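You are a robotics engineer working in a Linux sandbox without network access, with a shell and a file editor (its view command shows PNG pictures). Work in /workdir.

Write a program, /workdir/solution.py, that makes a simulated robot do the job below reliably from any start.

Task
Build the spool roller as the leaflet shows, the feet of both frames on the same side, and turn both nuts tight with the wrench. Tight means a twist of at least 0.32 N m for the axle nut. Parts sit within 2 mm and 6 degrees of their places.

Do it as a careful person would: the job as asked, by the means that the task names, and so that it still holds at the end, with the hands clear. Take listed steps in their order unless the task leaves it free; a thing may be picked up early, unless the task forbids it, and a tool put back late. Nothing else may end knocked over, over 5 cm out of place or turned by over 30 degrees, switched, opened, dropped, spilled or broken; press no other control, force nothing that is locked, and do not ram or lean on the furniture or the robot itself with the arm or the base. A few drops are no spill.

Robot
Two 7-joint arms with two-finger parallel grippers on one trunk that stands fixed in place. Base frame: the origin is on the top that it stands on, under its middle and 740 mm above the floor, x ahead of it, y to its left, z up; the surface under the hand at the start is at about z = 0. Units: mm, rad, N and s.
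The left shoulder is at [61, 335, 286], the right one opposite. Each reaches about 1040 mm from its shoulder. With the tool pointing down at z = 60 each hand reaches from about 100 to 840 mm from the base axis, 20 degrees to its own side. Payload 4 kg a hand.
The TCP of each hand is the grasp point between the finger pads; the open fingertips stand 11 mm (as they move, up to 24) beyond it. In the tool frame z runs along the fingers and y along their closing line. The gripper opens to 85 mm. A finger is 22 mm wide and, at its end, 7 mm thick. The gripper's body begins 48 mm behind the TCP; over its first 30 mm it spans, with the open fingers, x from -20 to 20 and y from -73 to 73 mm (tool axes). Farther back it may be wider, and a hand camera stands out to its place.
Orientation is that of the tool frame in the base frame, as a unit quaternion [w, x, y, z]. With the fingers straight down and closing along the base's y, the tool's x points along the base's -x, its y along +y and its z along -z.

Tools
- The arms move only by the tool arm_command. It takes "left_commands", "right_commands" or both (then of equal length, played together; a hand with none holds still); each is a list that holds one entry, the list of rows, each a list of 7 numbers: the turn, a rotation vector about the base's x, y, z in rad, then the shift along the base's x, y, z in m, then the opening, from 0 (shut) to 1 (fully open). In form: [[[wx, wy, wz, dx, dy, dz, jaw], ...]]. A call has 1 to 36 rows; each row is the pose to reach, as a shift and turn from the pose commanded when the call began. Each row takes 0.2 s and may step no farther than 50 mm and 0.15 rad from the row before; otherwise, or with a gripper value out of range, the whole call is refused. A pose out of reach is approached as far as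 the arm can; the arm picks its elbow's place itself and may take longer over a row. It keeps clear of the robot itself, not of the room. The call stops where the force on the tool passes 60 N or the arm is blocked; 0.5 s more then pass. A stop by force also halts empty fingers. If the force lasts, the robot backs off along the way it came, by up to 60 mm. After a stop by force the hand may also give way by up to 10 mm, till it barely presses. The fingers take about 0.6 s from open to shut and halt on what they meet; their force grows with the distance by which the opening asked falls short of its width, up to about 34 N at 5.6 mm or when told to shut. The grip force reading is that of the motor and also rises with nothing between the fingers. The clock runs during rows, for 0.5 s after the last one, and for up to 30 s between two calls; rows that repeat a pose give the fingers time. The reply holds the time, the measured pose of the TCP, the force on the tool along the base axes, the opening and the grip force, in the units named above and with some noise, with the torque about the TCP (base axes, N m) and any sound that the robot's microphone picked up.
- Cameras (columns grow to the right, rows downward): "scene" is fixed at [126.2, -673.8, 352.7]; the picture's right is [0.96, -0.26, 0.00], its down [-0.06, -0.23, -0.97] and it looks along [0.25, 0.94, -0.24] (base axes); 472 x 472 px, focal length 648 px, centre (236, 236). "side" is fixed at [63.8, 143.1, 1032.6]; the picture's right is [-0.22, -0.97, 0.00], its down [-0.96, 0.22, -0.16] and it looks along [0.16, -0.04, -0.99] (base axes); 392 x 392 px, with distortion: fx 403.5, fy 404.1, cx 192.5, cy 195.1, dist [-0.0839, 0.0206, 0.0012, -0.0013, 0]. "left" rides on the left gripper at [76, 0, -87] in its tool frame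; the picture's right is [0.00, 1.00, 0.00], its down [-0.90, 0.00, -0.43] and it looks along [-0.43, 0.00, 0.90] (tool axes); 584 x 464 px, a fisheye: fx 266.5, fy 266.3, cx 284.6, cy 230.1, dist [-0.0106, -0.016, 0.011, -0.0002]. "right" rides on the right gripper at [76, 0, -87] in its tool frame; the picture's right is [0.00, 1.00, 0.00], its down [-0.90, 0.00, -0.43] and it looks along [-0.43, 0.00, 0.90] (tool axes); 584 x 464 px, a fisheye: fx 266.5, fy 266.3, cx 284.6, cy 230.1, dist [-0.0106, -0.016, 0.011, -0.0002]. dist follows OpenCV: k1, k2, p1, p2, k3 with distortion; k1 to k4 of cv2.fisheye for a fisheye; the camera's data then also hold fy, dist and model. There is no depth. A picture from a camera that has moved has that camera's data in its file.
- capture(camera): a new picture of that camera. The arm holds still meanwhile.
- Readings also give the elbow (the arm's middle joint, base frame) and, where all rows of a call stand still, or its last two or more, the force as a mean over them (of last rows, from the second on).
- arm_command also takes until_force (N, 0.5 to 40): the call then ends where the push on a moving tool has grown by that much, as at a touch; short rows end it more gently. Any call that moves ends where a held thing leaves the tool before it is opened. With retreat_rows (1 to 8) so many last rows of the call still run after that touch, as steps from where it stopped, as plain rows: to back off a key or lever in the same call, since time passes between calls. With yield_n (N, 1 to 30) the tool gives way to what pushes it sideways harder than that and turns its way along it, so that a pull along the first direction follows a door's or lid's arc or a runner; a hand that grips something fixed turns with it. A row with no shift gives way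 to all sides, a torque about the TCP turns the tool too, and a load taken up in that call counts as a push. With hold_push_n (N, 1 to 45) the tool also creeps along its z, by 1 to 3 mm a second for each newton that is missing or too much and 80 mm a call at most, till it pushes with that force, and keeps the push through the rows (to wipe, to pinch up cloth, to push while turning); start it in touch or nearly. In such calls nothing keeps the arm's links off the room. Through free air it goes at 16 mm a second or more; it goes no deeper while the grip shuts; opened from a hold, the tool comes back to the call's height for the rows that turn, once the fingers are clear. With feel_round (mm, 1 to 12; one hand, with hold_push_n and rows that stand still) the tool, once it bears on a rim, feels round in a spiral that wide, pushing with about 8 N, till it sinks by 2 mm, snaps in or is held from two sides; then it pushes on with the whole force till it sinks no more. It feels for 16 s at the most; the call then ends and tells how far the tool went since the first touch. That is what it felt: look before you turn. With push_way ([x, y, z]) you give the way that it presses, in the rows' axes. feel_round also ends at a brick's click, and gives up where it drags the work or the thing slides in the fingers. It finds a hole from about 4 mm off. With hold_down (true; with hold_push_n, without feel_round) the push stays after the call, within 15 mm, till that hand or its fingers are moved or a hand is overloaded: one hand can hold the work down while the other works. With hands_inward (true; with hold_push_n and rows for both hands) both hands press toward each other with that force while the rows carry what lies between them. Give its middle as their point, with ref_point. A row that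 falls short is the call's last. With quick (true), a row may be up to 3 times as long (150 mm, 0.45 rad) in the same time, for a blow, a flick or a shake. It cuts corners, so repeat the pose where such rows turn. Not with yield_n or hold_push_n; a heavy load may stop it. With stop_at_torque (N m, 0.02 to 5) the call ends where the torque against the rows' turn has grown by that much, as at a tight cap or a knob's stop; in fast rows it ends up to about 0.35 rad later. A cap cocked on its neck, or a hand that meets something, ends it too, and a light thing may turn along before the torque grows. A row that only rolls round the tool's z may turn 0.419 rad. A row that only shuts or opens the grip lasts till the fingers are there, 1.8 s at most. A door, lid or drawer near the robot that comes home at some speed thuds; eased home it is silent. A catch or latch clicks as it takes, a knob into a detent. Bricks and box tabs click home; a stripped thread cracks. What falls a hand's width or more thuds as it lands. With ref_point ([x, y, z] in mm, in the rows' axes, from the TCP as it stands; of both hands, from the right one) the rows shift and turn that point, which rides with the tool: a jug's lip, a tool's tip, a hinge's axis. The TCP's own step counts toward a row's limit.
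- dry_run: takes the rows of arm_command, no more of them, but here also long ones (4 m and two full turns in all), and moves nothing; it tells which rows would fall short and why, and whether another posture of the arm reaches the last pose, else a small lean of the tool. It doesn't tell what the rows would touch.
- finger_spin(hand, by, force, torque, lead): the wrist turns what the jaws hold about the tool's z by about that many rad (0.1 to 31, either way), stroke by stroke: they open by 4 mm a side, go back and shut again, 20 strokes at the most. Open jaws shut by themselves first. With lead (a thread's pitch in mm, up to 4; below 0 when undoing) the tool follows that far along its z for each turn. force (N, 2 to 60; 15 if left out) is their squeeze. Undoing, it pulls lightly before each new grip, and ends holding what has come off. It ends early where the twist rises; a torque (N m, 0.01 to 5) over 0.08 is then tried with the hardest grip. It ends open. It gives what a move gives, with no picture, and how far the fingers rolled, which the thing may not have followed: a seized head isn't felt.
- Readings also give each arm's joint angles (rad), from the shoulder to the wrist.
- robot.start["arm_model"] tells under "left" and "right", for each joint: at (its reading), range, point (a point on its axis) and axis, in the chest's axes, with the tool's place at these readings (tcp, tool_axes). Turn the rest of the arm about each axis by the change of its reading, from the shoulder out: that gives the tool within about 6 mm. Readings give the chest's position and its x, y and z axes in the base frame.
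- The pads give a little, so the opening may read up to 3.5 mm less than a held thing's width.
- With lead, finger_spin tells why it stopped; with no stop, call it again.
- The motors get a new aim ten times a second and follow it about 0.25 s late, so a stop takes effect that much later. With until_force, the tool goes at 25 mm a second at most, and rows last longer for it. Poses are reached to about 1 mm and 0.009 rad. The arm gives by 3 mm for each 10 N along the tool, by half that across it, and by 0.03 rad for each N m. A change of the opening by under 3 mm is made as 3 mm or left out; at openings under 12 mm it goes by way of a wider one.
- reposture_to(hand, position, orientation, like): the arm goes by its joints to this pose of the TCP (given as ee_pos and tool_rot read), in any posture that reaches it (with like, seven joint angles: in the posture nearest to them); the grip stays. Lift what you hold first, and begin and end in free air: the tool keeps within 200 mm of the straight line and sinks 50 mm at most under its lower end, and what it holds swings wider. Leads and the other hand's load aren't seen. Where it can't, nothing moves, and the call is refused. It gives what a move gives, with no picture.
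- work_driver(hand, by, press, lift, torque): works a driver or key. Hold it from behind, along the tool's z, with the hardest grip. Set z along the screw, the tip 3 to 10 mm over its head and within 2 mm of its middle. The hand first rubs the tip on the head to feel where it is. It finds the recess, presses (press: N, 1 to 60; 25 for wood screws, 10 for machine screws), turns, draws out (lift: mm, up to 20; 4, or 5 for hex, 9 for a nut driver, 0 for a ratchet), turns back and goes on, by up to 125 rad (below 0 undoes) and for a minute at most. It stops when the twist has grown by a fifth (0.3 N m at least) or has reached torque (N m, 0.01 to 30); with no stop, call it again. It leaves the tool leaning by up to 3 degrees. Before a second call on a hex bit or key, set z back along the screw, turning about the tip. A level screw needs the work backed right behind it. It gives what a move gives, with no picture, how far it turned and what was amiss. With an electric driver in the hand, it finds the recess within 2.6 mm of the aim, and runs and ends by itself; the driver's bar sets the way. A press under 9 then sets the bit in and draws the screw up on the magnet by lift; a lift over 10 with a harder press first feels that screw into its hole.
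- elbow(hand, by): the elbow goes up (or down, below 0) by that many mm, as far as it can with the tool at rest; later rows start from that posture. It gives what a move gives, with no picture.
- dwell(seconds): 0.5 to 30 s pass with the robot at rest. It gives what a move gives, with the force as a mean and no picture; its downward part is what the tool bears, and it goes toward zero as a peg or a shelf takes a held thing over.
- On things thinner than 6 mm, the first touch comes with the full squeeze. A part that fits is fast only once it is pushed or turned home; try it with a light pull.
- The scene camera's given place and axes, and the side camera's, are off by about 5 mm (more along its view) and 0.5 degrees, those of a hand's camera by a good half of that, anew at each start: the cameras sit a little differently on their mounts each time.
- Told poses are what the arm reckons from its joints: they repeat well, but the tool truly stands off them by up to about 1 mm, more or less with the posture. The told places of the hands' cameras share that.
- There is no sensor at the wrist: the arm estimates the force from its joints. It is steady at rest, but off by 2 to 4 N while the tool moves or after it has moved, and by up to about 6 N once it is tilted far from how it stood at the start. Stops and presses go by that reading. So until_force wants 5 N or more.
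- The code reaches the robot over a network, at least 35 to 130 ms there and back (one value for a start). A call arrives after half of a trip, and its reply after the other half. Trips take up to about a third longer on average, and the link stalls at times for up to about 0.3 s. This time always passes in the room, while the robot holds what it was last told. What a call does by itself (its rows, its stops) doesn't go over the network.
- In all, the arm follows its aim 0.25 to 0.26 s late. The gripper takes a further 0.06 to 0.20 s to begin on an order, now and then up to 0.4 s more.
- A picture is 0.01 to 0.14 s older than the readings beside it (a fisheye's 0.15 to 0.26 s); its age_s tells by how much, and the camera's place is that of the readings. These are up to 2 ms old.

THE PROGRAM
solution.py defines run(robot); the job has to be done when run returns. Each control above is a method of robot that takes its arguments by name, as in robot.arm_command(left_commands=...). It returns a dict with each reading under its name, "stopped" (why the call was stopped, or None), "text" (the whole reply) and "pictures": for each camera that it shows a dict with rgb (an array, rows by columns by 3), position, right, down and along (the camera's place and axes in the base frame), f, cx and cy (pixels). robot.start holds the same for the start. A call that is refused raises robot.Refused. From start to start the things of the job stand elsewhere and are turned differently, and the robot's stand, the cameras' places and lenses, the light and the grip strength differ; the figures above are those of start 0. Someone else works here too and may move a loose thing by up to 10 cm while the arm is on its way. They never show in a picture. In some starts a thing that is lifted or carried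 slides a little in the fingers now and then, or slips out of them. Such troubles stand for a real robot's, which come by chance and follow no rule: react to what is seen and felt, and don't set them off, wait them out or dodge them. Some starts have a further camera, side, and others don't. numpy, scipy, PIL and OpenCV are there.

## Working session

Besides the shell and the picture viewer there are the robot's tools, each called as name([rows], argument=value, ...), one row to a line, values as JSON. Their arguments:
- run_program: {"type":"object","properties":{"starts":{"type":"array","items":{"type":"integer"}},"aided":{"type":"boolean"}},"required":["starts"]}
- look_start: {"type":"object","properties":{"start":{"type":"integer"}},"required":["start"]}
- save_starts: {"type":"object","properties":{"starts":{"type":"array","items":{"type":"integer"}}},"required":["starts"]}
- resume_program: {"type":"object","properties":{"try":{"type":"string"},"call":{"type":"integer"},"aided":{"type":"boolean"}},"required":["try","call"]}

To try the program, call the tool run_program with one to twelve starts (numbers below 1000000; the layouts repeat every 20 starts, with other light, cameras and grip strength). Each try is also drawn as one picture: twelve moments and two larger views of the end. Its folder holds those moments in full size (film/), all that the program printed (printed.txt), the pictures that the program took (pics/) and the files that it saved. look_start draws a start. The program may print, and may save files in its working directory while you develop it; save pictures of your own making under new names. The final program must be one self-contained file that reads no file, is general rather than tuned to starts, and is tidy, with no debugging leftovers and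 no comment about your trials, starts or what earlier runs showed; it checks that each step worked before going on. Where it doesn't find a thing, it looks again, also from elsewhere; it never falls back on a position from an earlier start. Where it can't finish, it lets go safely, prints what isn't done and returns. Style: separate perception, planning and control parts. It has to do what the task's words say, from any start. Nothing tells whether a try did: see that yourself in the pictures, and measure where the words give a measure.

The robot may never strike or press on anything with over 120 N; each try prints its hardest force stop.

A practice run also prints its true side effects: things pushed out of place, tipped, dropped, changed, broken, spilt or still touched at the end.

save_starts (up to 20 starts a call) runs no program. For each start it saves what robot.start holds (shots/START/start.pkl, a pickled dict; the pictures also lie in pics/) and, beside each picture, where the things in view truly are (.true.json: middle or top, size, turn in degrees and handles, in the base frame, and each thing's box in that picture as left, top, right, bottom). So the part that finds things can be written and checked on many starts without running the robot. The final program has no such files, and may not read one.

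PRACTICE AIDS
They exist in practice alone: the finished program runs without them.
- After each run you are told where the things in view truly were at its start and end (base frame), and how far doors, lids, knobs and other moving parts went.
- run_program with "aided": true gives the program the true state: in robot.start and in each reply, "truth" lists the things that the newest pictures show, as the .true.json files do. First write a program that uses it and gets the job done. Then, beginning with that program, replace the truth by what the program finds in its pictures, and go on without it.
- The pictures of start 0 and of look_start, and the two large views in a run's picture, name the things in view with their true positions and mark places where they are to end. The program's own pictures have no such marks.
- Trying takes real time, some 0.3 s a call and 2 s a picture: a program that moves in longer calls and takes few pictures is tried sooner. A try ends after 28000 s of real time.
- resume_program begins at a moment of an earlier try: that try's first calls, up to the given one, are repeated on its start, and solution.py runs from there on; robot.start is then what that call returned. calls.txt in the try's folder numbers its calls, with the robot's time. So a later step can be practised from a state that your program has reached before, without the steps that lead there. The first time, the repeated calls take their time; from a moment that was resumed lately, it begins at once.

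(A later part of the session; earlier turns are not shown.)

```bash
cd /workdir && cat src/b_perception.py | head -480
```

```text
# ======================================================================================
# Perception
# ======================================================================================

COLOURS = {
    "teal": lambda r, g, b: g - r - 0.7 * np.maximum(b - g, 0),
    "blue": lambda r, g, b: b - np.maximum(g, r),
    "orange": lambda r, g, b: r - 0.7 * g - 0.3 * b,
    "yellow": lambda r, g, b: np.minimum(r, g) - b - abs(r - g),
    "red": lambda r, g, b: r - g - 0.6 * np.maximum(g - b, 0),
    "not blue": lambda r, g, b: np.maximum(g, r) - b,
    "wood": lambda r, g, b: 300 * (r - b) / (r + b + 30),
    "steel": lambda r, g, b: 300 * (b - r) / (r + b + 30),
    "light": lambda r, g, b: (r + g) / 2,
}
LEAST_LEVEL = {"yellow": 0.0, "red": 30.0}      # what a feature has to reach just inside an edge
CLEAR_EDGE = 10.0       # fall of a colour feature per pixel that counts as a full edge
FIELD_OF_VIEW = 60 * DEG


class Mount:
    """How a camera sits on its hand: place and axes (as rows) in the tool frame."""

    def __init__(self, picture, tcp, tool):
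        self.told_axes = np.array([picture[k] for k in ("right", "down", "along")]) @ tool
        self.axes = self.told_axes
        self.place = (np.array(picture["position"]) - tcp) @ tool


class View:
    """A picture of a hand's fisheye camera, with the pose and opening of that hand."""

    def __init__(self, picture, tcp, width, mount):
        told = np.array([picture[k] for k in ("right", "down", "along")])
        self.tool = Rotation.from_matrix(told.T @ mount.told_axes).as_matrix()
        self.tcp, self.mount = np.array(tcp, float), mount
        self.rgb = np.asarray(picture["rgb"])
        self.focal = np.array([picture["f"], picture["fy"]])
        self.centre = np.array([picture["cx"], picture["cy"]])
        self.bend = np.r_[np.array(picture["dist"], float)[::-1], 1.0]
        fingers = Kind("fingers", "", [], [box(*ranges) for ranges in finger_boxes(width)])
        self.hand = [Body(fingers, self.tcp, self.tool)]
        self.features = {}

    @property
    def eye(self):
        return self.tcp + self.tool @ self.mount.place

    @property
    def axes(self):
        return self.mount.axes @ self.tool.T

    def project(self, points):
        local = (points - self.eye) @ self.axes.T
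        aside = np.maximum(np.hypot(local[..., 0], local[..., 1]), 1e-9)
        angle = np.arctan2(aside, local[..., 2])
        scale = angle * np.polyval(self.bend, np.minimum(angle, 1.5) ** 2) / aside
        return self.centre + self.focal * local[..., :2] * scale[..., None]

    def rays(self, pixels):
        flat = (pixels - self.centre) / self.focal
        angle = bent = np.linalg.norm(flat, axis=-1, keepdims=True)
        for _ in range(4):
            angle = bent / np.polyval(self.bend, angle ** 2)
        return np.concatenate([unit(flat) * np.sin(angle), np.cos(angle)], axis=-1) @ self.axes

    def on_level(self, pixels, z):
        rays = self.rays(pixels)
        return self.eye + rays * (z - self.eye[2]) / np.minimum(rays[..., 2:], -0.05)

    def shows(self, points, others=()):
        """Which points are in the picture and not hidden by the hand or by the other bodies."""
        pixels, rays = self.project(points), unit(points - self.eye)
        size = np.array(self.rgb.shape[1::-1])
        free = (rays @ self.axes[2] > np.cos(FIELD_OF_VIEW)) & np.all((pixels > 4) & (pixels < size - 5), axis=1)
        distance = np.linalg.norm(points - self.eye, axis=1)
        for body in [*self.hand, *others]:
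            corners = body.corners()
            middle = corners.mean(axis=0)
            near = free & (np.linalg.norm(np.cross(rays, middle - self.eye), axis=1)
                           < np.linalg.norm(corners - middle, axis=1).max())
            if near.any():
                free[near] = body.entry(self.eye, rays[near]) > distance[near] - 1.5
        return free

    def feature(self, colour):
        if colour not in self.features:
            smooth = cv2.GaussianBlur(self.rgb.astype(np.float32), (0, 0), 0.7)
            self.features[colour] = COLOURS[colour](*np.moveaxis(smooth, 2, 0))
        return self.features[colour]

    def sample(self, colour, pixels):
        return ndimage.map_coordinates(self.feature(colour), [pixels[..., 1], pixels[..., 0]], order=1, mode="nearest")


@dataclass
class Edges:
    """Silhouette points of a body, each with the edge that was found for it in a view."""
    view: View
    points: np.ndarray
    normals: np.ndarray
    found: np.ndarray
    strength: np.ndarray
    weight: np.ndarray

    def misses(self, body):
        return np.sum((self.view.project(body.to_world(self.points)) - self.found) * self.normals, axis=1)


def find_edges(body, view, others, reach):
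    """Looks across the body's visible silhouette for the fall of its colour, up to reach pixels off."""
    eye = body.to_local(view.eye)
    pixel = np.linalg.norm(eye) / view.focal[0]
    step = pixel * (8 if body.kind is BOARD else 2)
    contours = [(*prism.contour(eye, step), False) for prism in body.kind.seen]
    for rim in body.kind.holes:
        if unit(eye)[2] > 0.7:
            points, tangents, outward, side = rim.contour(eye, step)
            contours.append((points, tangents, -outward, side, True))
    points, tangents, outward, side = (np.concatenate([c[k] for c in contours]) for k in range(4))
    outside, inside = (body.to_world(points + off * pixel * outward) for off in (1.5, -1.5))
    keep = np.concatenate([np.full(len(c[0]), c[4]) for c in contours])
    keep |= np.isinf(body.entry(view.eye, unit(outside - view.eye), body.kind.seen))
    if body.kind.covers:
        for probe in (outside, body.to_world(points)):
            keep &= body.entry(view.eye, unit(probe - view.eye), body.kind.covers) > np.linalg.norm(probe - view.eye, axis=1)
    keep &= view.shows(np.vstack([outside, inside]), others).reshape(2, -1).all(axis=0)
    points = points[keep]
    pixels = view.project(body.to_world(points))
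    along = unit(view.project(body.to_world(points + 0.1 * tangents[keep])) - pixels)
    normals = np.c_[along[:, 1], -along[:, 0]]
    normals *= np.sign(np.sum(normals * (view.project(outside[keep]) - pixels), axis=1))[:, None]

    steps = np.arange(-reach - 1, reach + 1.1, 0.5)
    profile = view.sample(body.kind.colour, pixels[:, None] + steps[:, None] * normals[:, None])
    fall, steps = profile[:, :-2] - profile[:, 2:], steps[1:-1]
    best = 1 + np.argmax((fall * np.exp(-0.5 * (steps / reach) ** 2))[:, 1:-1], axis=1)
    before, peak, after = (fall[np.arange(len(fall)), best + k] for k in (-1, 0, 1))
    shift = steps[best] + np.clip(0.25 * (after - before) / np.maximum(2 * peak - before - after, 1e-3), -0.5, 0.5)
    level = profile[np.arange(len(fall)), best - 1]
    strength = np.clip(peak / CLEAR_EDGE, 0, 1) * (level > LEAST_LEVEL.get(body.kind.colour, -np.inf))
    blurred = (side[keep] > 0.5 * pixel) & (side[keep] < 4 * pixel)     # two edges that run into one
    return Edges(view, points, normals, pixels + shift[:, None] * normals, strength,
                 strength ** 2 * np.where(blurred, 0.15, 1))


def moved(body, change):
    return replace(body, place=body.place + change[:3], axes=turn(change[3:6]) @ body.axes)


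def settle(misses_at, start, weights, reach):
    """Robust least squares for unknowns that are scaled to a plausible size of one about zero."""
    x = start.copy()
    for _ in range(3):
        misses = misses_at(x)
        slopes = np.array([(misses_at(x + step) - misses) / 1e-3 for step in np.eye(len(x)) * 1e-3]).T
        trust = weights / (1 + (3 * misses / reach) ** 2)
        x -= np.linalg.solve(slopes.T @ (trust[:, None] * slopes) + np.eye(len(x)), slopes.T @ (trust * misses) + x)
    return x


def fit(body, views, slack, others=(), reaches=(6, 3, 2), riders=()):
    """Moves a body till its silhouettes lie on the edges in the views, and scores the match from 0 to 1.

    slack tells how far it may plausibly shift along and turn about x, y and z. Riders move with it."""
    def group(trial):
        carrier = moved(body, trial * slack)
        return [carrier] + [rider.carried_by(carrier) for rider in riders]

    def misses_at(trial):
        there = group(trial)
        return np.concatenate([e.misses(there[k]) for k, e in edges])

    x, slack = np.zeros(6), np.array(slack, float)
    for reach in reaches:
        members = group(x)
        edges = [(k, find_edges(member, view, [*others, *members[:k], *members[k + 1:]], reach))
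                 for k, member in enumerate(members) for view in views]
        edges = [(k, e) for k, e in edges if len(e.points) >= 8]
        if not edges:
            return replace(body, score=0.0)
        x = settle(misses_at, x, np.concatenate([e.weight for _, e in edges]), reach)
    strength = np.concatenate([e.strength for _, e in edges])
    return replace(group(x)[0], score=np.mean(strength * np.exp(-0.5 * misses_at(x) ** 2)))


def calibrate(mount, views, bodies, others):
    """Corrects a camera's mount so that views from all round agree on where these level bodies lie."""
    place, axes = mount.place, mount.axes

    def apply(x):
        mount.place, mount.axes = place + 2 * x[:3], axes @ turn(0.3 * DEG * x[3:6])
        return [moved(body, [5 * dx, 5 * dy, 0, 0, 0, 0.02 * spin])
                for body, (dx, dy, spin, _) in zip(bodies, x[6:].reshape(-1, 4))]

    x = np.zeros(6 + 4 * len(bodies))
    for reach in (9, 5, 3, 2, 2):
        edges = [(k, find_edges(body, view, others, reach)) for k, body in enumerate(apply(x)) for view in views]

        def misses_at(trial):
            there = apply(trial)
            return np.concatenate([e.misses(there[k]) + 0.3 * trial[9 + 4 * k] for k, e in edges])
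        x = settle(misses_at, x, np.concatenate([e.weight for _, e in edges]), reach)
    return apply(x)


def patches(view, colour, board):
    """The pixels of each patch in which a colour stands out from its surroundings."""
    feature = view.feature(colour)
    if colour in ("yellow", "red", "steel"):
        around = cv2.medianBlur(np.clip(feature + 128, 0, 255).astype(np.uint8), 61) - 128.0
        mask = feature - around > (np.maximum(-0.35 * around, 10) if colour == "steel" else 24)
    else:
        mask = feature / (view.rgb.max(axis=2) + 30.0) > {"orange": 0.42, "blue": 0.13, "teal": 0.08}[colour]
    if colour == "steel":
        mask[rows, columns] = beyond_board(board, view.on_level(np.c_[columns, rows], BOARD_TOP)) < -2
    bridge = np.ones((9, 9) if colour == "teal" else (3, 3))       # an axle may cross its frame
    labels = cv2.connectedComponents(cv2.morphologyEx(mask.astype(np.uint8), cv2.MORPH_CLOSE, bridge))[1]
    groups = ndimage.value_indices(labels, ignore_value=0).values()
    return [np.c_[columns, rows].astype(float) for rows, columns in groups if len(rows) >= 10]


def lying_guesses(kind, middle, yaw=0.0):
    return [Body(kind, middle, turn_z(yaw + k * 45 * DEG) @ turn_y(90 * DEG)) for k in range(4)]


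def guesses(kind, view, pixels, board):
    """The poses in which a part of this kind, on the board or on the table, could make this patch."""
    size = np.ptp(kind.corners, axis=0)
    face = np.mean([(prism.low + prism.high) / 2 for prism in kind.seen])
    floors = (BOARD_TOP, 0.0) if board else (BOARD_TOP,)
    for floor, lying in itertools.product(floors, (False, True) if kind in (SPACER, ROLLER) else (False,)):
        z = floor + (kind.width if lying else kind.height) / 2
        points = view.on_level(pixels, z + face)
        middle = at_height(points.mean(axis=0), z)
        if board and (beyond_board(board, middle) > 5 if floor else not -5 < beyond_board(board, middle) < 220):
            continue
        long = np.linalg.eigh(np.cov(points[:, :2].T))[1][:, 1]
        along, yaw = (points - middle)[:, :2] @ long, heading(long)
        if not (0.7 if size[0] > 100 else 0.25) < np.ptp(along) / np.hypot(size[0], kind.height) < 1.6:
            continue
        if lying:
            yield from lying_guesses(kind, middle, yaw)
        elif kind is SPANNER:
            for inset in (-8, 1, 10, 19):
                yield Body(kind, middle + way(yaw) * (along.min() + inset), turn_z(yaw))
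                yield Body(kind, middle + way(yaw) * (along.max() - inset), turn_z(yaw + np.pi))
        elif kind in (AXLE_FRAME, SIDE_FRAME):
            yield from (Body(kind, middle + turn_z(a) @ [0, 8, 0], turn_z(a)) for a in (yaw, yaw + np.pi))
        else:
            yield from (Body(kind, middle, turn_z(a * DEG)) for a in ((0, 20, 40) if kind is NUT else (0,)))


def slack_of(body, shift=4.0, lift=0.0):
    """How a part may differ from a guess: a lying roller may also rest aslant on an edge."""
    if body.kind is ROLLER and not body.upright:
        return shift, shift, 5 * lift, 0.1 * lift, 0.1 * lift, 0.2
    spins = not body.upright or body.kind not in (SPACER, BEARING, ROLLER)
    return shift, shift, lift, 0, 0, 0.2 * spins


def best_of(bodies):
    return max(bodies, key=lambda body: body.score, default=None)


def spacer_attitude(spacer, views, board, others):
    """Refits a spacer as standing or as lying, by whether its dark bore shows from above."""
    view = max(views, key=lambda v: v.shows(spacer.place[None], others)[0] * unit(v.eye - spacer.place)[2])
    floor = floor_under(board, spacer.place)
    standing = Body(SPACER, at_height(spacer.place, floor + SPACER.height / 2), np.eye(3))
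    face = fit(standing, [view], slack_of(standing, 2), others, (4, 2))
    rim, bore = (view.sample("light", view.project(face.place + circle(r, 12) + 4 * UP)) for r in (5.4, 2))
    on_peg = any(apart(board.to_world([x, y, 0]), face.place) < 4 for x, y, *_ in SPACER.holders)
    if on_peg or np.median(rim) - bore.mean() > 20:
        return fit(face, views, slack_of(face, 2), others, (3, 2))
    lying = lying_guesses(SPACER, at_height(face.place, floor + SPACER.width / 2))
    return best_of(fit(body, views, slack_of(body, 2), others, (4, 3, 2)) for body in lying)


def overlap(body, other):
    """Whether a body's middle lies in another one, or so close to it that both cannot be there."""
    local = other.to_local(body.place)
    return any(np.max(p.normals @ local - p.offsets) < 3.5 for p in other.kind.solid if p is not PLANK)


def search(kind, views, board, others, least=0.55):
    """All parts of a kind that the views show apart from the other bodies, the best match first."""
    found = []
    for view in views:
        for pixels in patches(view, kind.colour, board):
            ray = view.rays(pixels.mean(axis=0, keepdims=True))
            if any(np.isfinite(body.entry(view.eye, ray)[0]) for body in [*found, *view.hand, *others]
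                   if body.kind in (kind, view.hand[0].kind)):
                continue
            trials = [fit(body, [view], slack_of(body), others, (6, 3)) for body in guesses(kind, view, pixels, board)]
            trials = sorted((t for t in trials if t.score > 0.4), key=lambda t: -t.score)[:6]
            best = best_of(fit(t, views, slack_of(t, 2, 0.3), others, (3, 2)) for t in trials)
            if best and best.score > least and not any(overlap(best, body) for body in others):
                found.append(spacer_attitude(best, views, board, others) if kind is SPACER else best)
    found.sort(key=lambda body: -body.score)
    return [body for k, body in enumerate(found)
            if all(apart(body.place, better.place) > 0.8 * max(kind.width, 13) for better in found[:k])]


def board_under(frame, views, others):
    """The board, whose nest in the middle holds the axle frame."""
    guess = Body(BOARD, at_height(frame.place, BOARD_TOP / 2), turn_z(frame.yaw))
    return fit(guess, views, (5, 5, 0, 0, 0, 0.02), others)


@dataclass
class Slope:
    """A board that leans, as the leaflet does: its foot line and how it rises behind that."""
    foot: np.ndarray
    back: np.ndarray
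    rise: float
    half_width: float

    def heights(self, points, top=290.0):
        depth = (points - self.foot) @ self.back
        inside = (abs((points - self.foot) @ np.cross(UP, self.back)) < self.half_width) & (depth < 1.3 * top / self.rise)
        return np.where(inside, np.clip(depth * self.rise, 0, top), 0)


def raised_points(views, board):
    """Marks that stand above the table beside the board, triangulated from pairs of views."""
    sift, points = cv2.SIFT_create(1500), [np.zeros((0, 3))]
    marks = [(view, *sift.detectAndCompute(cv2.cvtColor(view.rgb, cv2.COLOR_RGB2GRAY), None)) for view in views]
    for (a, keys_a, looks_a), (b, keys_b, looks_b) in itertools.combinations(marks, 2):
        pairs = [m for m, n in cv2.BFMatcher().knnMatch(looks_a, looks_b, k=2) if m.distance < 0.8 * n.distance]
        if np.linalg.norm(a.eye - b.eye) < 50 or not pairs:
            continue
        from_a = a.rays(np.array([keys_a[m.queryIdx].pt for m in pairs]))
        from_b = b.rays(np.array([keys_b[m.trainIdx].pt for m in pairs]))
        across = np.cross(from_a, from_b)
        spread = np.maximum(np.linalg.norm(across, axis=1), 1e-6)
        distance = np.sum(np.cross(b.eye - a.eye, from_b) * across, axis=1) / spread ** 2
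        good = (spread > 0.12) & (distance > 100) & (distance < 700) & (abs(across @ (b.eye - a.eye)) < 2 * spread)
        points.append(a.eye + from_a[good] * distance[good, None])
    points = np.vstack(points)
    return points[(points[:, 2] > 10) & (points[:, 2] < 300) & (beyond_board(board, points) > 15)]


def find_leaflet(views, board):
    """The leaflet's face, as the steep plane that holds most of the raised marks."""
    points, best = raised_points(views, board), np.zeros((0, 3))
    chance = np.random.default_rng(0)
    for _ in range(600 if len(points) > 10 else 0):
        a, b, c = points[chance.choice(len(points), 3, replace=False)]
        normal = unit(np.cross(b - a, c - a))
        on = abs((points - a) @ normal) < 3
        if 0.2 < abs(normal[2]) < 0.85 and on.sum() > len(best):
            best = points[on]
    if len(best) < 25:
        return None
    middle = np.median(best, axis=0)
    best = best[np.linalg.norm(best - middle, axis=1) < 350]
    middle = best.mean(axis=0)
    normal = np.linalg.eigh(np.cov(best.T))[1][:, 0]
    normal *= np.sign(normal[2])
    back, rise = -unit(at_height(normal, 0)), np.hypot(*normal[:2]) / normal[2]
    side = np.cross(UP, back)
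    left, right = np.percentile((best - middle) @ side, [1, 99])
    foot = at_height(middle, 0) - back * middle[2] / rise + side * (left + right) / 2
    return Slope(foot, back, rise, max(right - left, 420) / 2 + 45)


class Scene:
    """What is known of the table: board, axle frame, leaflet, the loose parts and those mounted."""

    def __init__(self):
        self.board = self.frame = self.leaflet = None
        self.loose = []
        self.mounted = []       # in the frame's own axes
        self.emptied = []       # holders whose part has been taken

    def bodies(self, without=None):
        fixed = [self.board, self.frame] + [part.carried_by(self.frame) for part in self.mounted] if self.frame else []
        return [body for body in fixed + self.loose if body is not without]

    def parts(self, kind):
        return [body for body in self.loose if body.kind is kind]

    def due(self, kind):
        """How many parts of a kind are still to be used."""
        total = sum(len(places) for step, _, places in STEPS if step is kind) or 1
        return total - sum(part.kind is kind for part in self.mounted)

    def seat(self, kind, z, x):
        """A part as it would sit on the frame, in the frame's own axes."""
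        return Body(kind, np.array([x, 0, z - BOARD_TOP - AXLE_FRAME.height / 2]), np.eye(3))

    def holder(self, kind, holder):
        x, y, z, yaw = holder
        return Body(kind, at_height(self.board.to_world([x, y, 0]), z), turn_z(self.board.yaw + yaw))

    def move_frame(self, frame):
        """Takes the frame to be there; the board and what lies on it go with it."""
        def along(body):
            return body.within(self.frame).carried_by(frame)
        for part in self.loose:
            if beyond_board(self.board, part.place) < 0:
                part.place, part.axes = along(part).place, along(part).axes
        self.board, self.frame = along(self.board), frame

    def find_frame(self, views):
        """Finds the axle frame and the board under it anywhere in the views; tells whether that worked."""
        frames = [fit(guess, views, (2, 2, 0, 0, 0, 0.02), (), (3, 2), self.mounted)
                  for guess in search(AXLE_FRAME, views, None, [], 0.4)]
        frame = best_of(frames)
        board = board_under(frame, views, []) if frame and frame.score > 0.5 else None
        if board is None or board.score < 0.3:
            return False
        if self.frame:
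            self.move_frame(frame)
        self.frame, self.board = frame, board
        return True

    def refit_frame(self, view, others=()):
        """Corrects the frame's place by a close view of it and of what it carries; tells whether it is still there."""
        frame = fit(self.frame, [view], (2, 2, 0, 0, 0, 0.015), [*self.loose, *others], riders=self.mounted)
        if frame.score > 0.45:
            self.move_frame(frame)
        return frame.score > 0.45

    def find_parts(self, kind, views):
        """Looks for missing parts of a kind, on their holders and elsewhere."""
        for holder in kind.holders:
            guess = self.holder(kind, holder)
            if holder not in self.emptied and all(apart(guess.place, part.place) > 8 for part in self.parts(kind)):
                part = fit(guess, views, slack_of(guess, 2), self.bodies(), (3, 2))
                self.loose += [part] if part.score > 0.45 and apart(part.place, guess.place) < 4 else []
        missing = self.due(kind) - len(self.parts(kind))
        if missing > 0:
            self.loose += self.search(kind, views, self.bodies())[:missing]

    def search(self, kind, views, others):
        found = search(kind, views, self.board, others)
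        return [part for part in found if self.leaflet is None or self.leaflet.heights(part.place) < 25]

    def look_again(self, part, view):
        """Refits a loose part to a fresh view, or finds where it has gone; None if the view does not show it."""
        others = self.bodies(without=part)
        seen = fit(part, [view], slack_of(part, 3), others)
        if part.kind is SPACER:
            seen = spacer_attitude(seen, [view], self.board, others)
        if seen.score < (0.35 if part.kind is SPANNER else 0.45):
            seen = min(self.search(part.kind, [view], others), key=lambda body: apart(body.place, part.place), default=None)
        self.loose = [body for body in self.loose if body is not part] + ([seen] if seen else [])
        return seen

    def follow_rollers(self, view):
        """Standing rollers are tall enough to be in the hand's way: notes one that is no longer where it was."""
        known = self.parts(ROLLER)
        for new in self.search(ROLLER, [view], self.bodies()) if known else ():
            scores = [fit(old, [view], slack_of(old, 2), self.bodies(without=old)).score for old in known]
            gone = [old for old, score in zip(known, scores) if score < 0.4 and apart(old.place, new.place) < 130]
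            if gone and new.score > 0.7:
                gone[0].place, gone[0].axes = new.place, new.axes

    def in_hand(self, held, view):
        """Where in the tool frame a held part is seen to be, if it has kept its height there."""
        hand = view.hand[0]
        part = held.carried_by(hand)
        spin = 0.02 * (held.kind in (SIDE_FRAME, SPANNER))
        seen = fit(part, [view], (2, 2, 0, 0, 0, spin), self.bodies())
        return seen.within(hand) if seen.score > 0.45 else held

    def height_over(self, seat, view):
        """How far above its seat a part sits on the axle; None if the view shows none there."""
        part, others = seat.carried_by(self.frame), self.bodies()
        if part.kind is NUT:
            part = replace(part, kind=replace(NUT, colour="not blue", seen=[disc(7, -3.25, 3.25)]))
        rises = np.arange(0, AXLE_TIP + part.kind.height / 2 - part.place[2], 5)
        best = best_of(fit(replace(part, place=part.place + rise * UP), [view], (0.15, 0.15, 3, 0, 0, 0), others, (3, 2))
                       for rise in rises)
        return best.place[2] - part.place[2] if best.score > 0.45 else None

    def take(self, part):
```

```bash
cd /workdir && tail -n 5 src/b_perception.py; cat src/c_planning.py
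```

```text
        return best.place[2] - part.place[2] if best.score > 0.45 else None

    def take(self, part):
        self.loose.remove(part)
        self.emptied += [h for h in part.kind.holders if apart(self.holder(part.kind, h).place, part.place) < 5]
# ======================================================================================
# Planning
# ======================================================================================

TRAVEL_FLOOR = AXLE_TIP + 14        # between two places the hand and its load stay above this
LOOK_FLOOR = 96.0                   # the fingertips' height for a look at a part: above a standing roller
LOWEST_OVER_AXLE = AXLE_TIP - 42    # the TCP's height at which an axle between the fingers nears the palm
ROW_SHIFT, ROW_TURN = 45.0, 0.13
YAWS = np.arange(24) * 15 * DEG
LEANS = np.array([0, 8, -8, 16, -16, 24, -24]) * DEG
PAD_OFFSETS = (0, 4, -4, 7, -7)
CAMERA_PLACE = np.array([76.0, 0.0, -87.0])


@dataclass(eq=False)
class Pose:
    """A pose of the tool: fingers down and turned by yaw. A tilt leans the hand toward that yaw, camera on top."""
    place: np.ndarray
    yaw: float
    tilt: float = 0.0

    @cached_property
    def axes(self):
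        return turn_z(self.yaw) @ turn_y(self.tilt) @ np.diag([-1.0, 1.0, -1.0])

    @staticmethod
    def putting(local, point, yaw, tilt=0.0):
        """The pose that brings a point of the tool frame to a point of the base frame."""
        return Pose(point - Pose(point, yaw, tilt).axes @ local, yaw, tilt)

    def to_world(self, points):
        return np.asarray(points, float) @ self.axes.T + self.place

    def lowest(self, points):
        return self.to_world(points)[:, 2].min()

    def shifted(self, by):
        return replace(self, place=self.place + by)

    def at(self, z):
        return replace(self, place=at_height(self.place, z))

    def turned(self, angle, pivot):
        return Pose(pivot + turn_z(angle) @ (self.place - pivot), self.yaw + angle, self.tilt)


def line(start, goal, step=ROW_SHIFT):
    """Poses, one for each row, on the straight way to the goal."""
    shift, spin, lean = goal.place - start.place, wrap(goal.yaw - start.yaw), goal.tilt - start.tilt
    count = int(max(np.linalg.norm(shift) / step, np.hypot(spin, lean) / ROW_TURN)) + 1
    return [Pose(start.place + s * shift, start.yaw + s * spin, start.tilt + s * lean)
            for s in np.arange(1, count + 1) / count]


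class Limb:
    """What one arm can reach with its elbow up."""

    # Least and greatest value, and the distance from them at which the strain begins.
    LIMITS = np.array([(262, 722, 45),                  # from the shoulder to the wrist
                       (0.25, 1.9, 0.2),                # the wrist's bend
                       (-2.6, 2.6, 0.6),                # the forearm's twist
                       (20 * DEG, 340 * DEG, 0.2),      # the hand's roll
                       (240, np.inf, 20),               # from the shoulder to the wrist, seen from above
                       (55, np.inf, 50)])               # how far the wrist is ahead of the shoulder

    def __init__(self, model, chest):
        shoulder, elbow, wrist = np.array(model["point"])[[1, 3, 5]]
        self.shoulder = shoulder + chest
        self.upper, self.fore, self.hand = np.linalg.norm(np.diff([shoulder, elbow, wrist, model["tcp"]], axis=0), axis=1)

    def span(self, pose):
        return pose.place - self.hand * pose.axes[:, 2] - self.shoulder

    def posture(self, pose):
        span, (_, closing, fingers) = self.span(pose), pose.axes.T
        length, side = np.linalg.norm(span), unit(np.cross(UP, span))
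        drop = np.arccos(np.clip((self.fore ** 2 + length ** 2 - self.upper ** 2) / (2 * self.fore * length), -1, 1))
        forearm = turn(side * drop) @ unit(span)
        hinge = unit(np.cross(forearm, fingers))
        return np.array([length, np.arccos(np.clip(forearm @ fingers, -1, 1)),
                         np.arctan2(np.cross(side, hinge) @ forearm, side @ hinge),
                         np.arctan2(np.cross(closing, hinge) @ fingers, closing @ hinge) % (2 * np.pi),
                         np.hypot(*span[:2]), span[0]])

    def roll(self, pose):
        return self.posture(pose)[3]

    def strain(self, pose):
        """Zero well inside the limits, one at a limit and infinite beyond."""
        spare = np.min((self.posture(pose)[:, None] - self.LIMITS[:, :2]) * [1, -1], axis=1) / self.LIMITS[:, 2]
        return np.sum(np.maximum(1 - spare, 0) ** 2) if spare.min() >= 0 else np.inf

    def swing(self, start, roll, goal):
        """Poses on the way to the goal that takes the wrist round the shoulder and keeps the roll in its range."""
        ends = []
        for pose, near in ((start, roll), (goal, self.roll(goal))):
            span = self.span(pose)
            bearing = heading(span)
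            ends.append([np.hypot(*span[:2]), bearing, pose.place[2], near + wrap(pose.yaw - bearing - near), pose.tilt])

        def between(share):
            radius, bearing, z, spin, tilt = np.array([1 - share, share]) @ ends
            wrist = self.shoulder + radius * way(bearing)
            return Pose.putting([0, 0, -self.hand], wrist, bearing + spin, tilt).at(z)

        samples = [between(share) for share in np.linspace(0, 1, 9)]
        rows = max(max(np.linalg.norm(b.place - a.place) / ROW_SHIFT, np.hypot(b.yaw - a.yaw, b.tilt - a.tilt) / ROW_TURN)
                   for a, b in zip(samples, samples[1:]))
        return [between(share) for share in np.linspace(0, 1, int(8 * rows) + 2)]

    def rest(self):
        """High and out to its own side, clear of the other arm."""
        bearing = np.sign(self.shoulder[1]) * 35 * DEG
        return Pose(at_height(self.shoulder + 330 * way(bearing), 520), bearing + np.pi)


def skin(boxes, step):
    """Points all over the faces of boxes."""
    points = []
    for ranges in boxes:
        grid = np.stack(np.meshgrid(*(np.linspace(a, b, int((b - a) / step) + 2) for a, b in ranges)), axis=-1)
        outer = np.ones(grid.shape[:3], bool)
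        outer[1:-1, 1:-1, 1:-1] = False
        points.append(grid[outer])
    return np.vstack(points)


@lru_cache(maxsize=64)
def hand_points(width, opening):
    """The fingers as they sweep from one opening to the other, and the bulk behind: links, camera and wrist."""
    boxes = finger_boxes(width, opening)
    behind = [((30, 100), (-25, 25), (-125, -65)), ((-42, 42), (-42, 42), (-320, -80))]
    return skin(boxes[:4], 3), np.vstack([skin(boxes[4:], 8), skin(behind, 12)])


class Relief:
    """The height of all that stands on the table, on a grid of 1 mm round the board."""

    SIZE = 1100

    def __init__(self, scene, pillars, without=None, axle=None):
        self.origin = np.round(scene.board.place[:2]) - self.SIZE // 2
        self.points = np.dstack([np.moveaxis(np.indices((self.SIZE,) * 2), 0, 2) + self.origin, np.zeros((self.SIZE,) * 2)])
        self.heights = scene.leaflet.heights(self.points) if scene.leaflet else np.zeros((self.SIZE,) * 2)
        for body in scene.bodies(without):
            for prism in body.kind.solid:
                self.raise_to(body, prism)
        for middle, radius, height in [*pillars, *([(axle, 19, 0)] if axle is not None else [])]:
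            cv2.circle(self.heights, [int(k) for k in self.cells(middle)[::-1]], radius, height, -1)
        self.widened = {}
        self.unseen = np.clip(beyond_board(scene.board, self.points) - 120, 0, 150)      # room for other things

    def cells(self, points):
        return np.clip(np.round(points[..., :2] - self.origin).astype(int), 0, self.SIZE - 1)

    def raise_to(self, body, prism, far=1e6):
        corners = body.to_world(prism.corners)
        low, high = self.cells(corners.min(axis=0)), self.cells(corners.max(axis=0)) + 1
        window = self.heights[low[0]:high[0], low[1]:high[1]]
        eye = at_height(corners.mean(axis=0), far)
        rays = unit(self.points[low[0]:high[0], low[1]:high[1]].reshape(-1, 3) - eye)
        np.maximum(window, (far + body.entry(eye, rays, [prism]) * rays[:, 2]).reshape(window.shape), out=window)

    def lift(self, points, margin):
        """How far the points must rise to clear all that lies within a margin of them."""
        if margin not in self.widened:
            kernel = cv2.getStructuringElement(cv2.MORPH_ELLIPSE, (2 * margin + 1,) * 2)
            heights = np.maximum(self.heights, self.unseen) if margin > 4 else self.heights
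            self.widened[margin] = cv2.dilate(heights.astype(np.float32), kernel)
        return np.max(self.widened[margin][tuple(self.cells(points).T)] - points[:, 2])

    def room(self, pose, width, opening, rise=0.0):
        """A cost for how narrow it is for the hand, and the pose raised by what it needs, up to rise."""
        fingers, bulk = (pose.to_world(points) for points in hand_points(round(width), round(opening)))
        if self.lift(bulk, 6) < -3:
            for margin, cost in ((4, 0), (2, 0.4), (1, 1.5), (0, 4)):
                lift = max(self.lift(fingers, margin) + 1.3, 0)
                if lift <= rise:
                    return cost + 0.3 * lift, pose.shifted(lift * UP)
        return np.inf, pose

    def free_spots(self, radius):
        """Points of the board with at least so much level room round them, each with that room."""
        level = (abs(self.heights - BOARD_TOP) < 0.5).astype(np.uint8)
        room = cv2.distanceTransform(level, cv2.DIST_L2, 5)[::15, ::15]
        return list(zip(self.points[::15, ::15][room >= radius] + BOARD_TOP * UP, room[room >= radius]))


@dataclass
class Hold:
    """Where the fingers may take a part: a point of it that lies so deep between them, and the hand's choices."""
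    point: np.ndarray
    depth: float
    width: float
    yaws: np.ndarray
    tilts: np.ndarray = field(default_factory=lambda: LEANS)
    offsets: tuple = (0,)


def holds(part):
    kind, both_ways = part.kind, np.array([0, np.pi])
    if not part.upright:
        along = heading(part.axes[:, 2]) + both_ways
        if kind is ROLLER:
            return [Hold(part.place, 12, 32, along, np.arange(-60, 61, 6) * DEG),
                    Hold(part.place, 10, kind.height, along + np.pi / 2)]
        return [Hold(part.place, 5, kind.width, along, offsets=(*PAD_OFFSETS, 9, -9)),
                Hold(part.place, 5, kind.height, along + np.pi / 2, offsets=PAD_OFFSETS)]
    if kind is SPANNER:
        return [Hold(part.to_world([22.5, 0, 0]), 4.0, kind.width, part.yaw + both_ways)]
    if kind is SIDE_FRAME:
        return [Hold(part.to_world([0, -5, 4]), 6.5, kind.width, part.yaw + both_ways)]
    top = part.place + kind.height / 2 * UP
    if kind is ROLLER:
        return [Hold(top, 20, kind.width, YAWS)]
    return [Hold(top, 6, kind.width, part.yaw + YAWS[::4] if kind is NUT else YAWS, offsets=PAD_OFFSETS)]


def opening_for(width):
    return min(8 + 1.12 * width, 85.0)


def release_tilt(held, tilt):
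    """The hand's tilt at which a part, taken at the given tilt, is best let go, and whether it will stand then."""
    sideways, along = held.axes[[0, 2], 2]
    standing = np.arctan2(-sideways, along)
    standing = wrap(standing - 40 * DEG, np.pi) + 40 * DEG
    reached = np.clip(standing, -45 * DEG, 62 * DEG)
    low_corner = held.kind is SPACER and held.place[0] < 1       # there it nearly touches the board when let go
    tips_over = (36 if low_corner else 3) * DEG
    stands = abs(held.axes[1, 2]) < 0.5 and abs(standing - reached) < tips_over
    return (reached, True) if stands else (tilt, False)


@dataclass
class Grasp:
    arm: object
    pose: Pose
    width: float
    held: Body          # the part in the tool frame
    direct: bool        # whether it can go on to its seat from this grasp
    cost: float


class Planner:
    """Chooses arms, poses and ways that are in reach and clear of what the scene holds."""

    def __init__(self, scene, arms):
        self.scene, self.arms = scene, arms
        self.pillars = [(np.zeros(2), 58, 2000)] + [(arm.limb.shoulder, 52, 2000) for arm in arms]
        self.shunned = []       # poses at which something went wrong

    def relief(self, without=None, axle=None):
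        return Relief(self.scene, self.pillars, without, axle)

    def effort(self, arm, pose, rise=0.0):
        """What it costs this arm to get to a pose, and from there up by so much."""
        cost = arm.limb.strain(pose) + arm.limb.strain(pose.shifted(rise * UP))
        if np.isinf(cost):
            return cost
        cost += sum(3 for bad in self.shunned if apart(bad.place, pose.place) < 30 and abs(wrap(bad.yaw - pose.yaw)) < 0.7)
        return cost + 0.2 * abs(arm.limb.roll(pose) - arm.roll) + 1.5 * arm.resting + 1.5 * (not arm.calibrated)

    @staticmethod
    def cheapest(options, what):
        """The choice of least cost among tuples that begin with their cost."""
        cost, *choice = min(options, key=lambda option: option[0], default=(np.inf,))
        if np.isinf(cost):
            raise Trouble(f"found no way to {what}")
        return choice

    def route(self, arm, goal, opening):
        """Poses from where the arm is up to a safe height, across, and down to the goal."""
        points = np.vstack([*hand_points(round(opening), round(opening)), *([arm.held.corners()] if arm.held else [])])
        relief, frame = self.relief(), self.scene.frame.place
        hubs = [Pose(frame, heading(frame - arm.limb.shoulder) + roll) for roll in (arm.roll, arm.limb.roll(goal))]
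        for stops in ([arm.pose, goal], [arm.pose, *hubs, goal]):
            z = max(max(relief.lift(pose.to_world(points), 6) + 12, TRAVEL_FLOOR - pose.lowest(points))
                    for pose in self.swings(arm, [stop.at(0) for stop in stops])[1:])
            if z < 500:
                across = self.swings(arm, [stop.at(max(z, stop.place[2])) for stop in stops])
                up = line(arm.pose, across[0]) + across[:1] if z > arm.place[2] + 3 else []
                down = across[-1:] + line(across[-1], goal, 30) if z > goal.place[2] + 3 else [goal]
                return up + across[1:] + down
        raise Trouble("found no way past the robot's own body")

    @staticmethod
    def swings(arm, stops):
        poses = [stops[0]]
        for k, stop in enumerate(stops[1:]):
            poses += arm.limb.swing(poses[-1], arm.limb.roll(poses[-1]) if k else arm.roll, stop)[1:]
        return poses

    def lookout(self, arms, eye, yaw=None):
        """An arm and a pose that bring its camera to a point, or as near to it as is in reach."""
        relief, options = self.relief(), []
        for arm, facing, nearer in itertools.product(arms, YAWS, (0, 40, -40, 80, -80, 130, -130, 200)):
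            pose = Pose.putting(CAMERA_PLACE, eye - nearer * unit(at_height(eye - arm.limb.shoulder, 0)), facing)
            cost = self.effort(arm, pose) + abs(nearer) / 30 + (0 if yaw is None else 1.5 * abs(wrap(facing - yaw)))
            if cost < np.inf:
                options.append((cost + relief.room(pose, 0, 85)[0], arm, pose))
        return self.cheapest(options, "look there")

    def over(self, grasp):
        """A pose straight above a grasp from which to look at the part."""
        fingers = hand_points(round(grasp.width), round(opening_for(grasp.width)))[0]
        return grasp.pose.shifted(max(LOOK_FLOOR - grasp.pose.lowest(fingers), 45) * UP)

    def grasp(self, part, seat):
        """The best grasp for a part: one that takes it to its seat, else one that takes it to a better place."""
        relief, grasps = self.relief(without=part), []
        for hold, arm in itertools.product(holds(part), self.arms):
            for yaw, tilt in itertools.product(hold.yaws, hold.tilts):
                pad = np.array([0, 0, finger_reach(hold.width) - hold.depth])
                effort = self.effort(arm, Pose.putting(pad, hold.point, yaw, tilt), TRAVEL_FLOOR - BOARD_TOP)
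                for offset in hold.offsets if effort < np.inf else ():
                    pose = Pose.putting(pad + [offset, 0, 0], hold.point, yaw, tilt)
                    narrow, pose = relief.room(pose, hold.width, opening_for(hold.width), 2.5)
                    if narrow < np.inf:
                        grasps.append(self.rate(arm, pose, hold.width, part, offset, effort + narrow))
        bare = self.relief(without=part, axle=seat.place)
        for grasp in sorted(grasps, key=lambda grasp: grasp.cost)[:60]:
            if not grasp.direct or min(cost for cost, _ in self.seatings(grasp, seat, bare)) < np.inf:
                return grasp
        raise Trouble(f"found no way to take the {part.kind.name}")

    @staticmethod
    def rate(arm, pose, width, part, offset, cost):
        held = part.within(pose)
        tilt, stands = release_tilt(held, pose.tilt)
        direct = part.upright and (part.kind is not NUT or (pose.tilt == 0 and offset == 0))
        if part.kind is ROLLER and stands and not part.upright:
            cost += 3 * abs(abs(pose.tilt) - 50 * DEG)
        else:
            cost += 6 * abs(pose.tilt) + 0.12 * abs(offset + 7 * (stands and not part.upright))
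        if part.kind is SPANNER:
            cost += 25 * abs(pose.tilt) + (held.place[0] < 0)       # best with the ring on the camera's side
        return Grasp(arm, pose, width, held, direct, cost + (0 if direct else 5 if stands else 10))

    def seatings(self, grasp, seat, relief):
        """Poses that have the held part on its seat, or as low over it as the palm allows, with their costs."""
        held, tilt, opening = grasp.held, grasp.pose.tilt, opening_for(grasp.width)
        fixed_yaw = seat.yaw - held.carried_by(Pose(seat.place, 0, tilt)).yaw
        for yaw in [fixed_yaw] if held.kind is SIDE_FRAME else YAWS:
            pose = Pose.putting(held.place, seat.place, yaw, tilt)
            pose = pose.at(max(pose.place[2], LOWEST_OVER_AXLE))
            cost = self.effort(grasp.arm, pose, TRAVEL_FLOOR - pose.lowest(held.corners()))
            if cost < np.inf:
                cost += relief.room(pose, grasp.width, opening, 3)[0] + self.next_step_cost(grasp, pose, seat, relief)
            yield cost, pose

    def next_step_cost(self, grasp, pose, seat, relief):
        """A nut needs a long first stroke, the spanner room to turn."""
        limb, kind = grasp.arm.limb, grasp.held.kind
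        if kind is NUT:
            return abs(limb.roll(pose) - 325 * DEG)
        if kind is SPANNER:
            outline = grasp.held.to_world(np.c_[np.arange(25, 165, 4), np.zeros((35, 2))] - 2 * UP)
            swept = [pose.turned(-angle, seat.place) for angle in np.arange(-15, 121, 15) * DEG]
            return max(np.inf if relief.lift(p.to_world(outline), 16) > 0 else limb.strain(p) for p in swept)
        return 0.0

    def seating(self, grasp, seat):
        options = self.seatings(grasp, seat, self.relief(axle=seat.place))
        return self.cheapest(options, f"bring the {grasp.held.kind.name} to its place")[0]

    def laying_down(self, grasp):
        """A pose that has the held part just over a free spot of the board, and how the part will rest there."""
        arm, held, relief = grasp.arm, grasp.held, self.relief()
        tilt, stands = release_tilt(held, grasp.pose.tilt)
        size = np.linalg.norm(held.kind.corners[:, :2] if stands else held.kind.corners, axis=1).max()
        fingers = hand_points(round(grasp.width), round(opening_for(grasp.width)))[0]
        level = Pose(np.zeros(3), 0, tilt)
        bottom = min(level.lowest(held.corners()), level.lowest(fingers) - 1.5)
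        spots = [(-min(room, size + 45) / 10 + abs(apart(spot, arm.limb.shoulder) - 480) / 150, spot)
                 for spot, room in relief.free_spots(min(size + 8, 42))]
        options = []
        for (cost, spot), yaw in itertools.product(sorted(spots, key=lambda s: s[0])[:40], YAWS):
            pose = Pose.putting(held.place, spot, yaw, tilt).at(BOARD_TOP - bottom)
            cost += self.effort(arm, pose, TRAVEL_FLOOR - BOARD_TOP)
            if cost < np.inf and relief.lift(pose.to_world(held.corners()), 4) < 1:
                options.append((cost + relief.room(pose, grasp.width, opening_for(grasp.width), 1)[0], pose))
        pose = self.cheapest(options, f"put the {held.kind.name} down")[0]
        part = held.carried_by(pose)
        if stands:
            return pose, Body(held.kind, at_height(part.place, BOARD_TOP + held.kind.height / 2), turn_z(part.yaw))
        return pose, part

    def pushing(self, point, opening, tilt):
        """An arm and a pose in which the fingertips, astride an axle, bear on a part's top at this point."""
        relief, options = self.relief(axle=point), []
        edge = np.array([-11.0 * (tilt > 0), 0, finger_reach(opening)])
        for arm, yaw in itertools.product(self.arms, YAWS):
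            pose = Pose.putting(edge, point, yaw, tilt)
            cost = self.effort(arm, pose, TRAVEL_FLOOR - point[2])
            if cost < np.inf:       # under load the arm yields along its reach: the pads should lie that way
                across = abs(np.sin(yaw - heading(point - arm.limb.shoulder)))
                options.append((cost + across + relief.room(pose, opening, opening + 12)[0], arm, pose))
        return self.cheapest(options, "push the part down")
```

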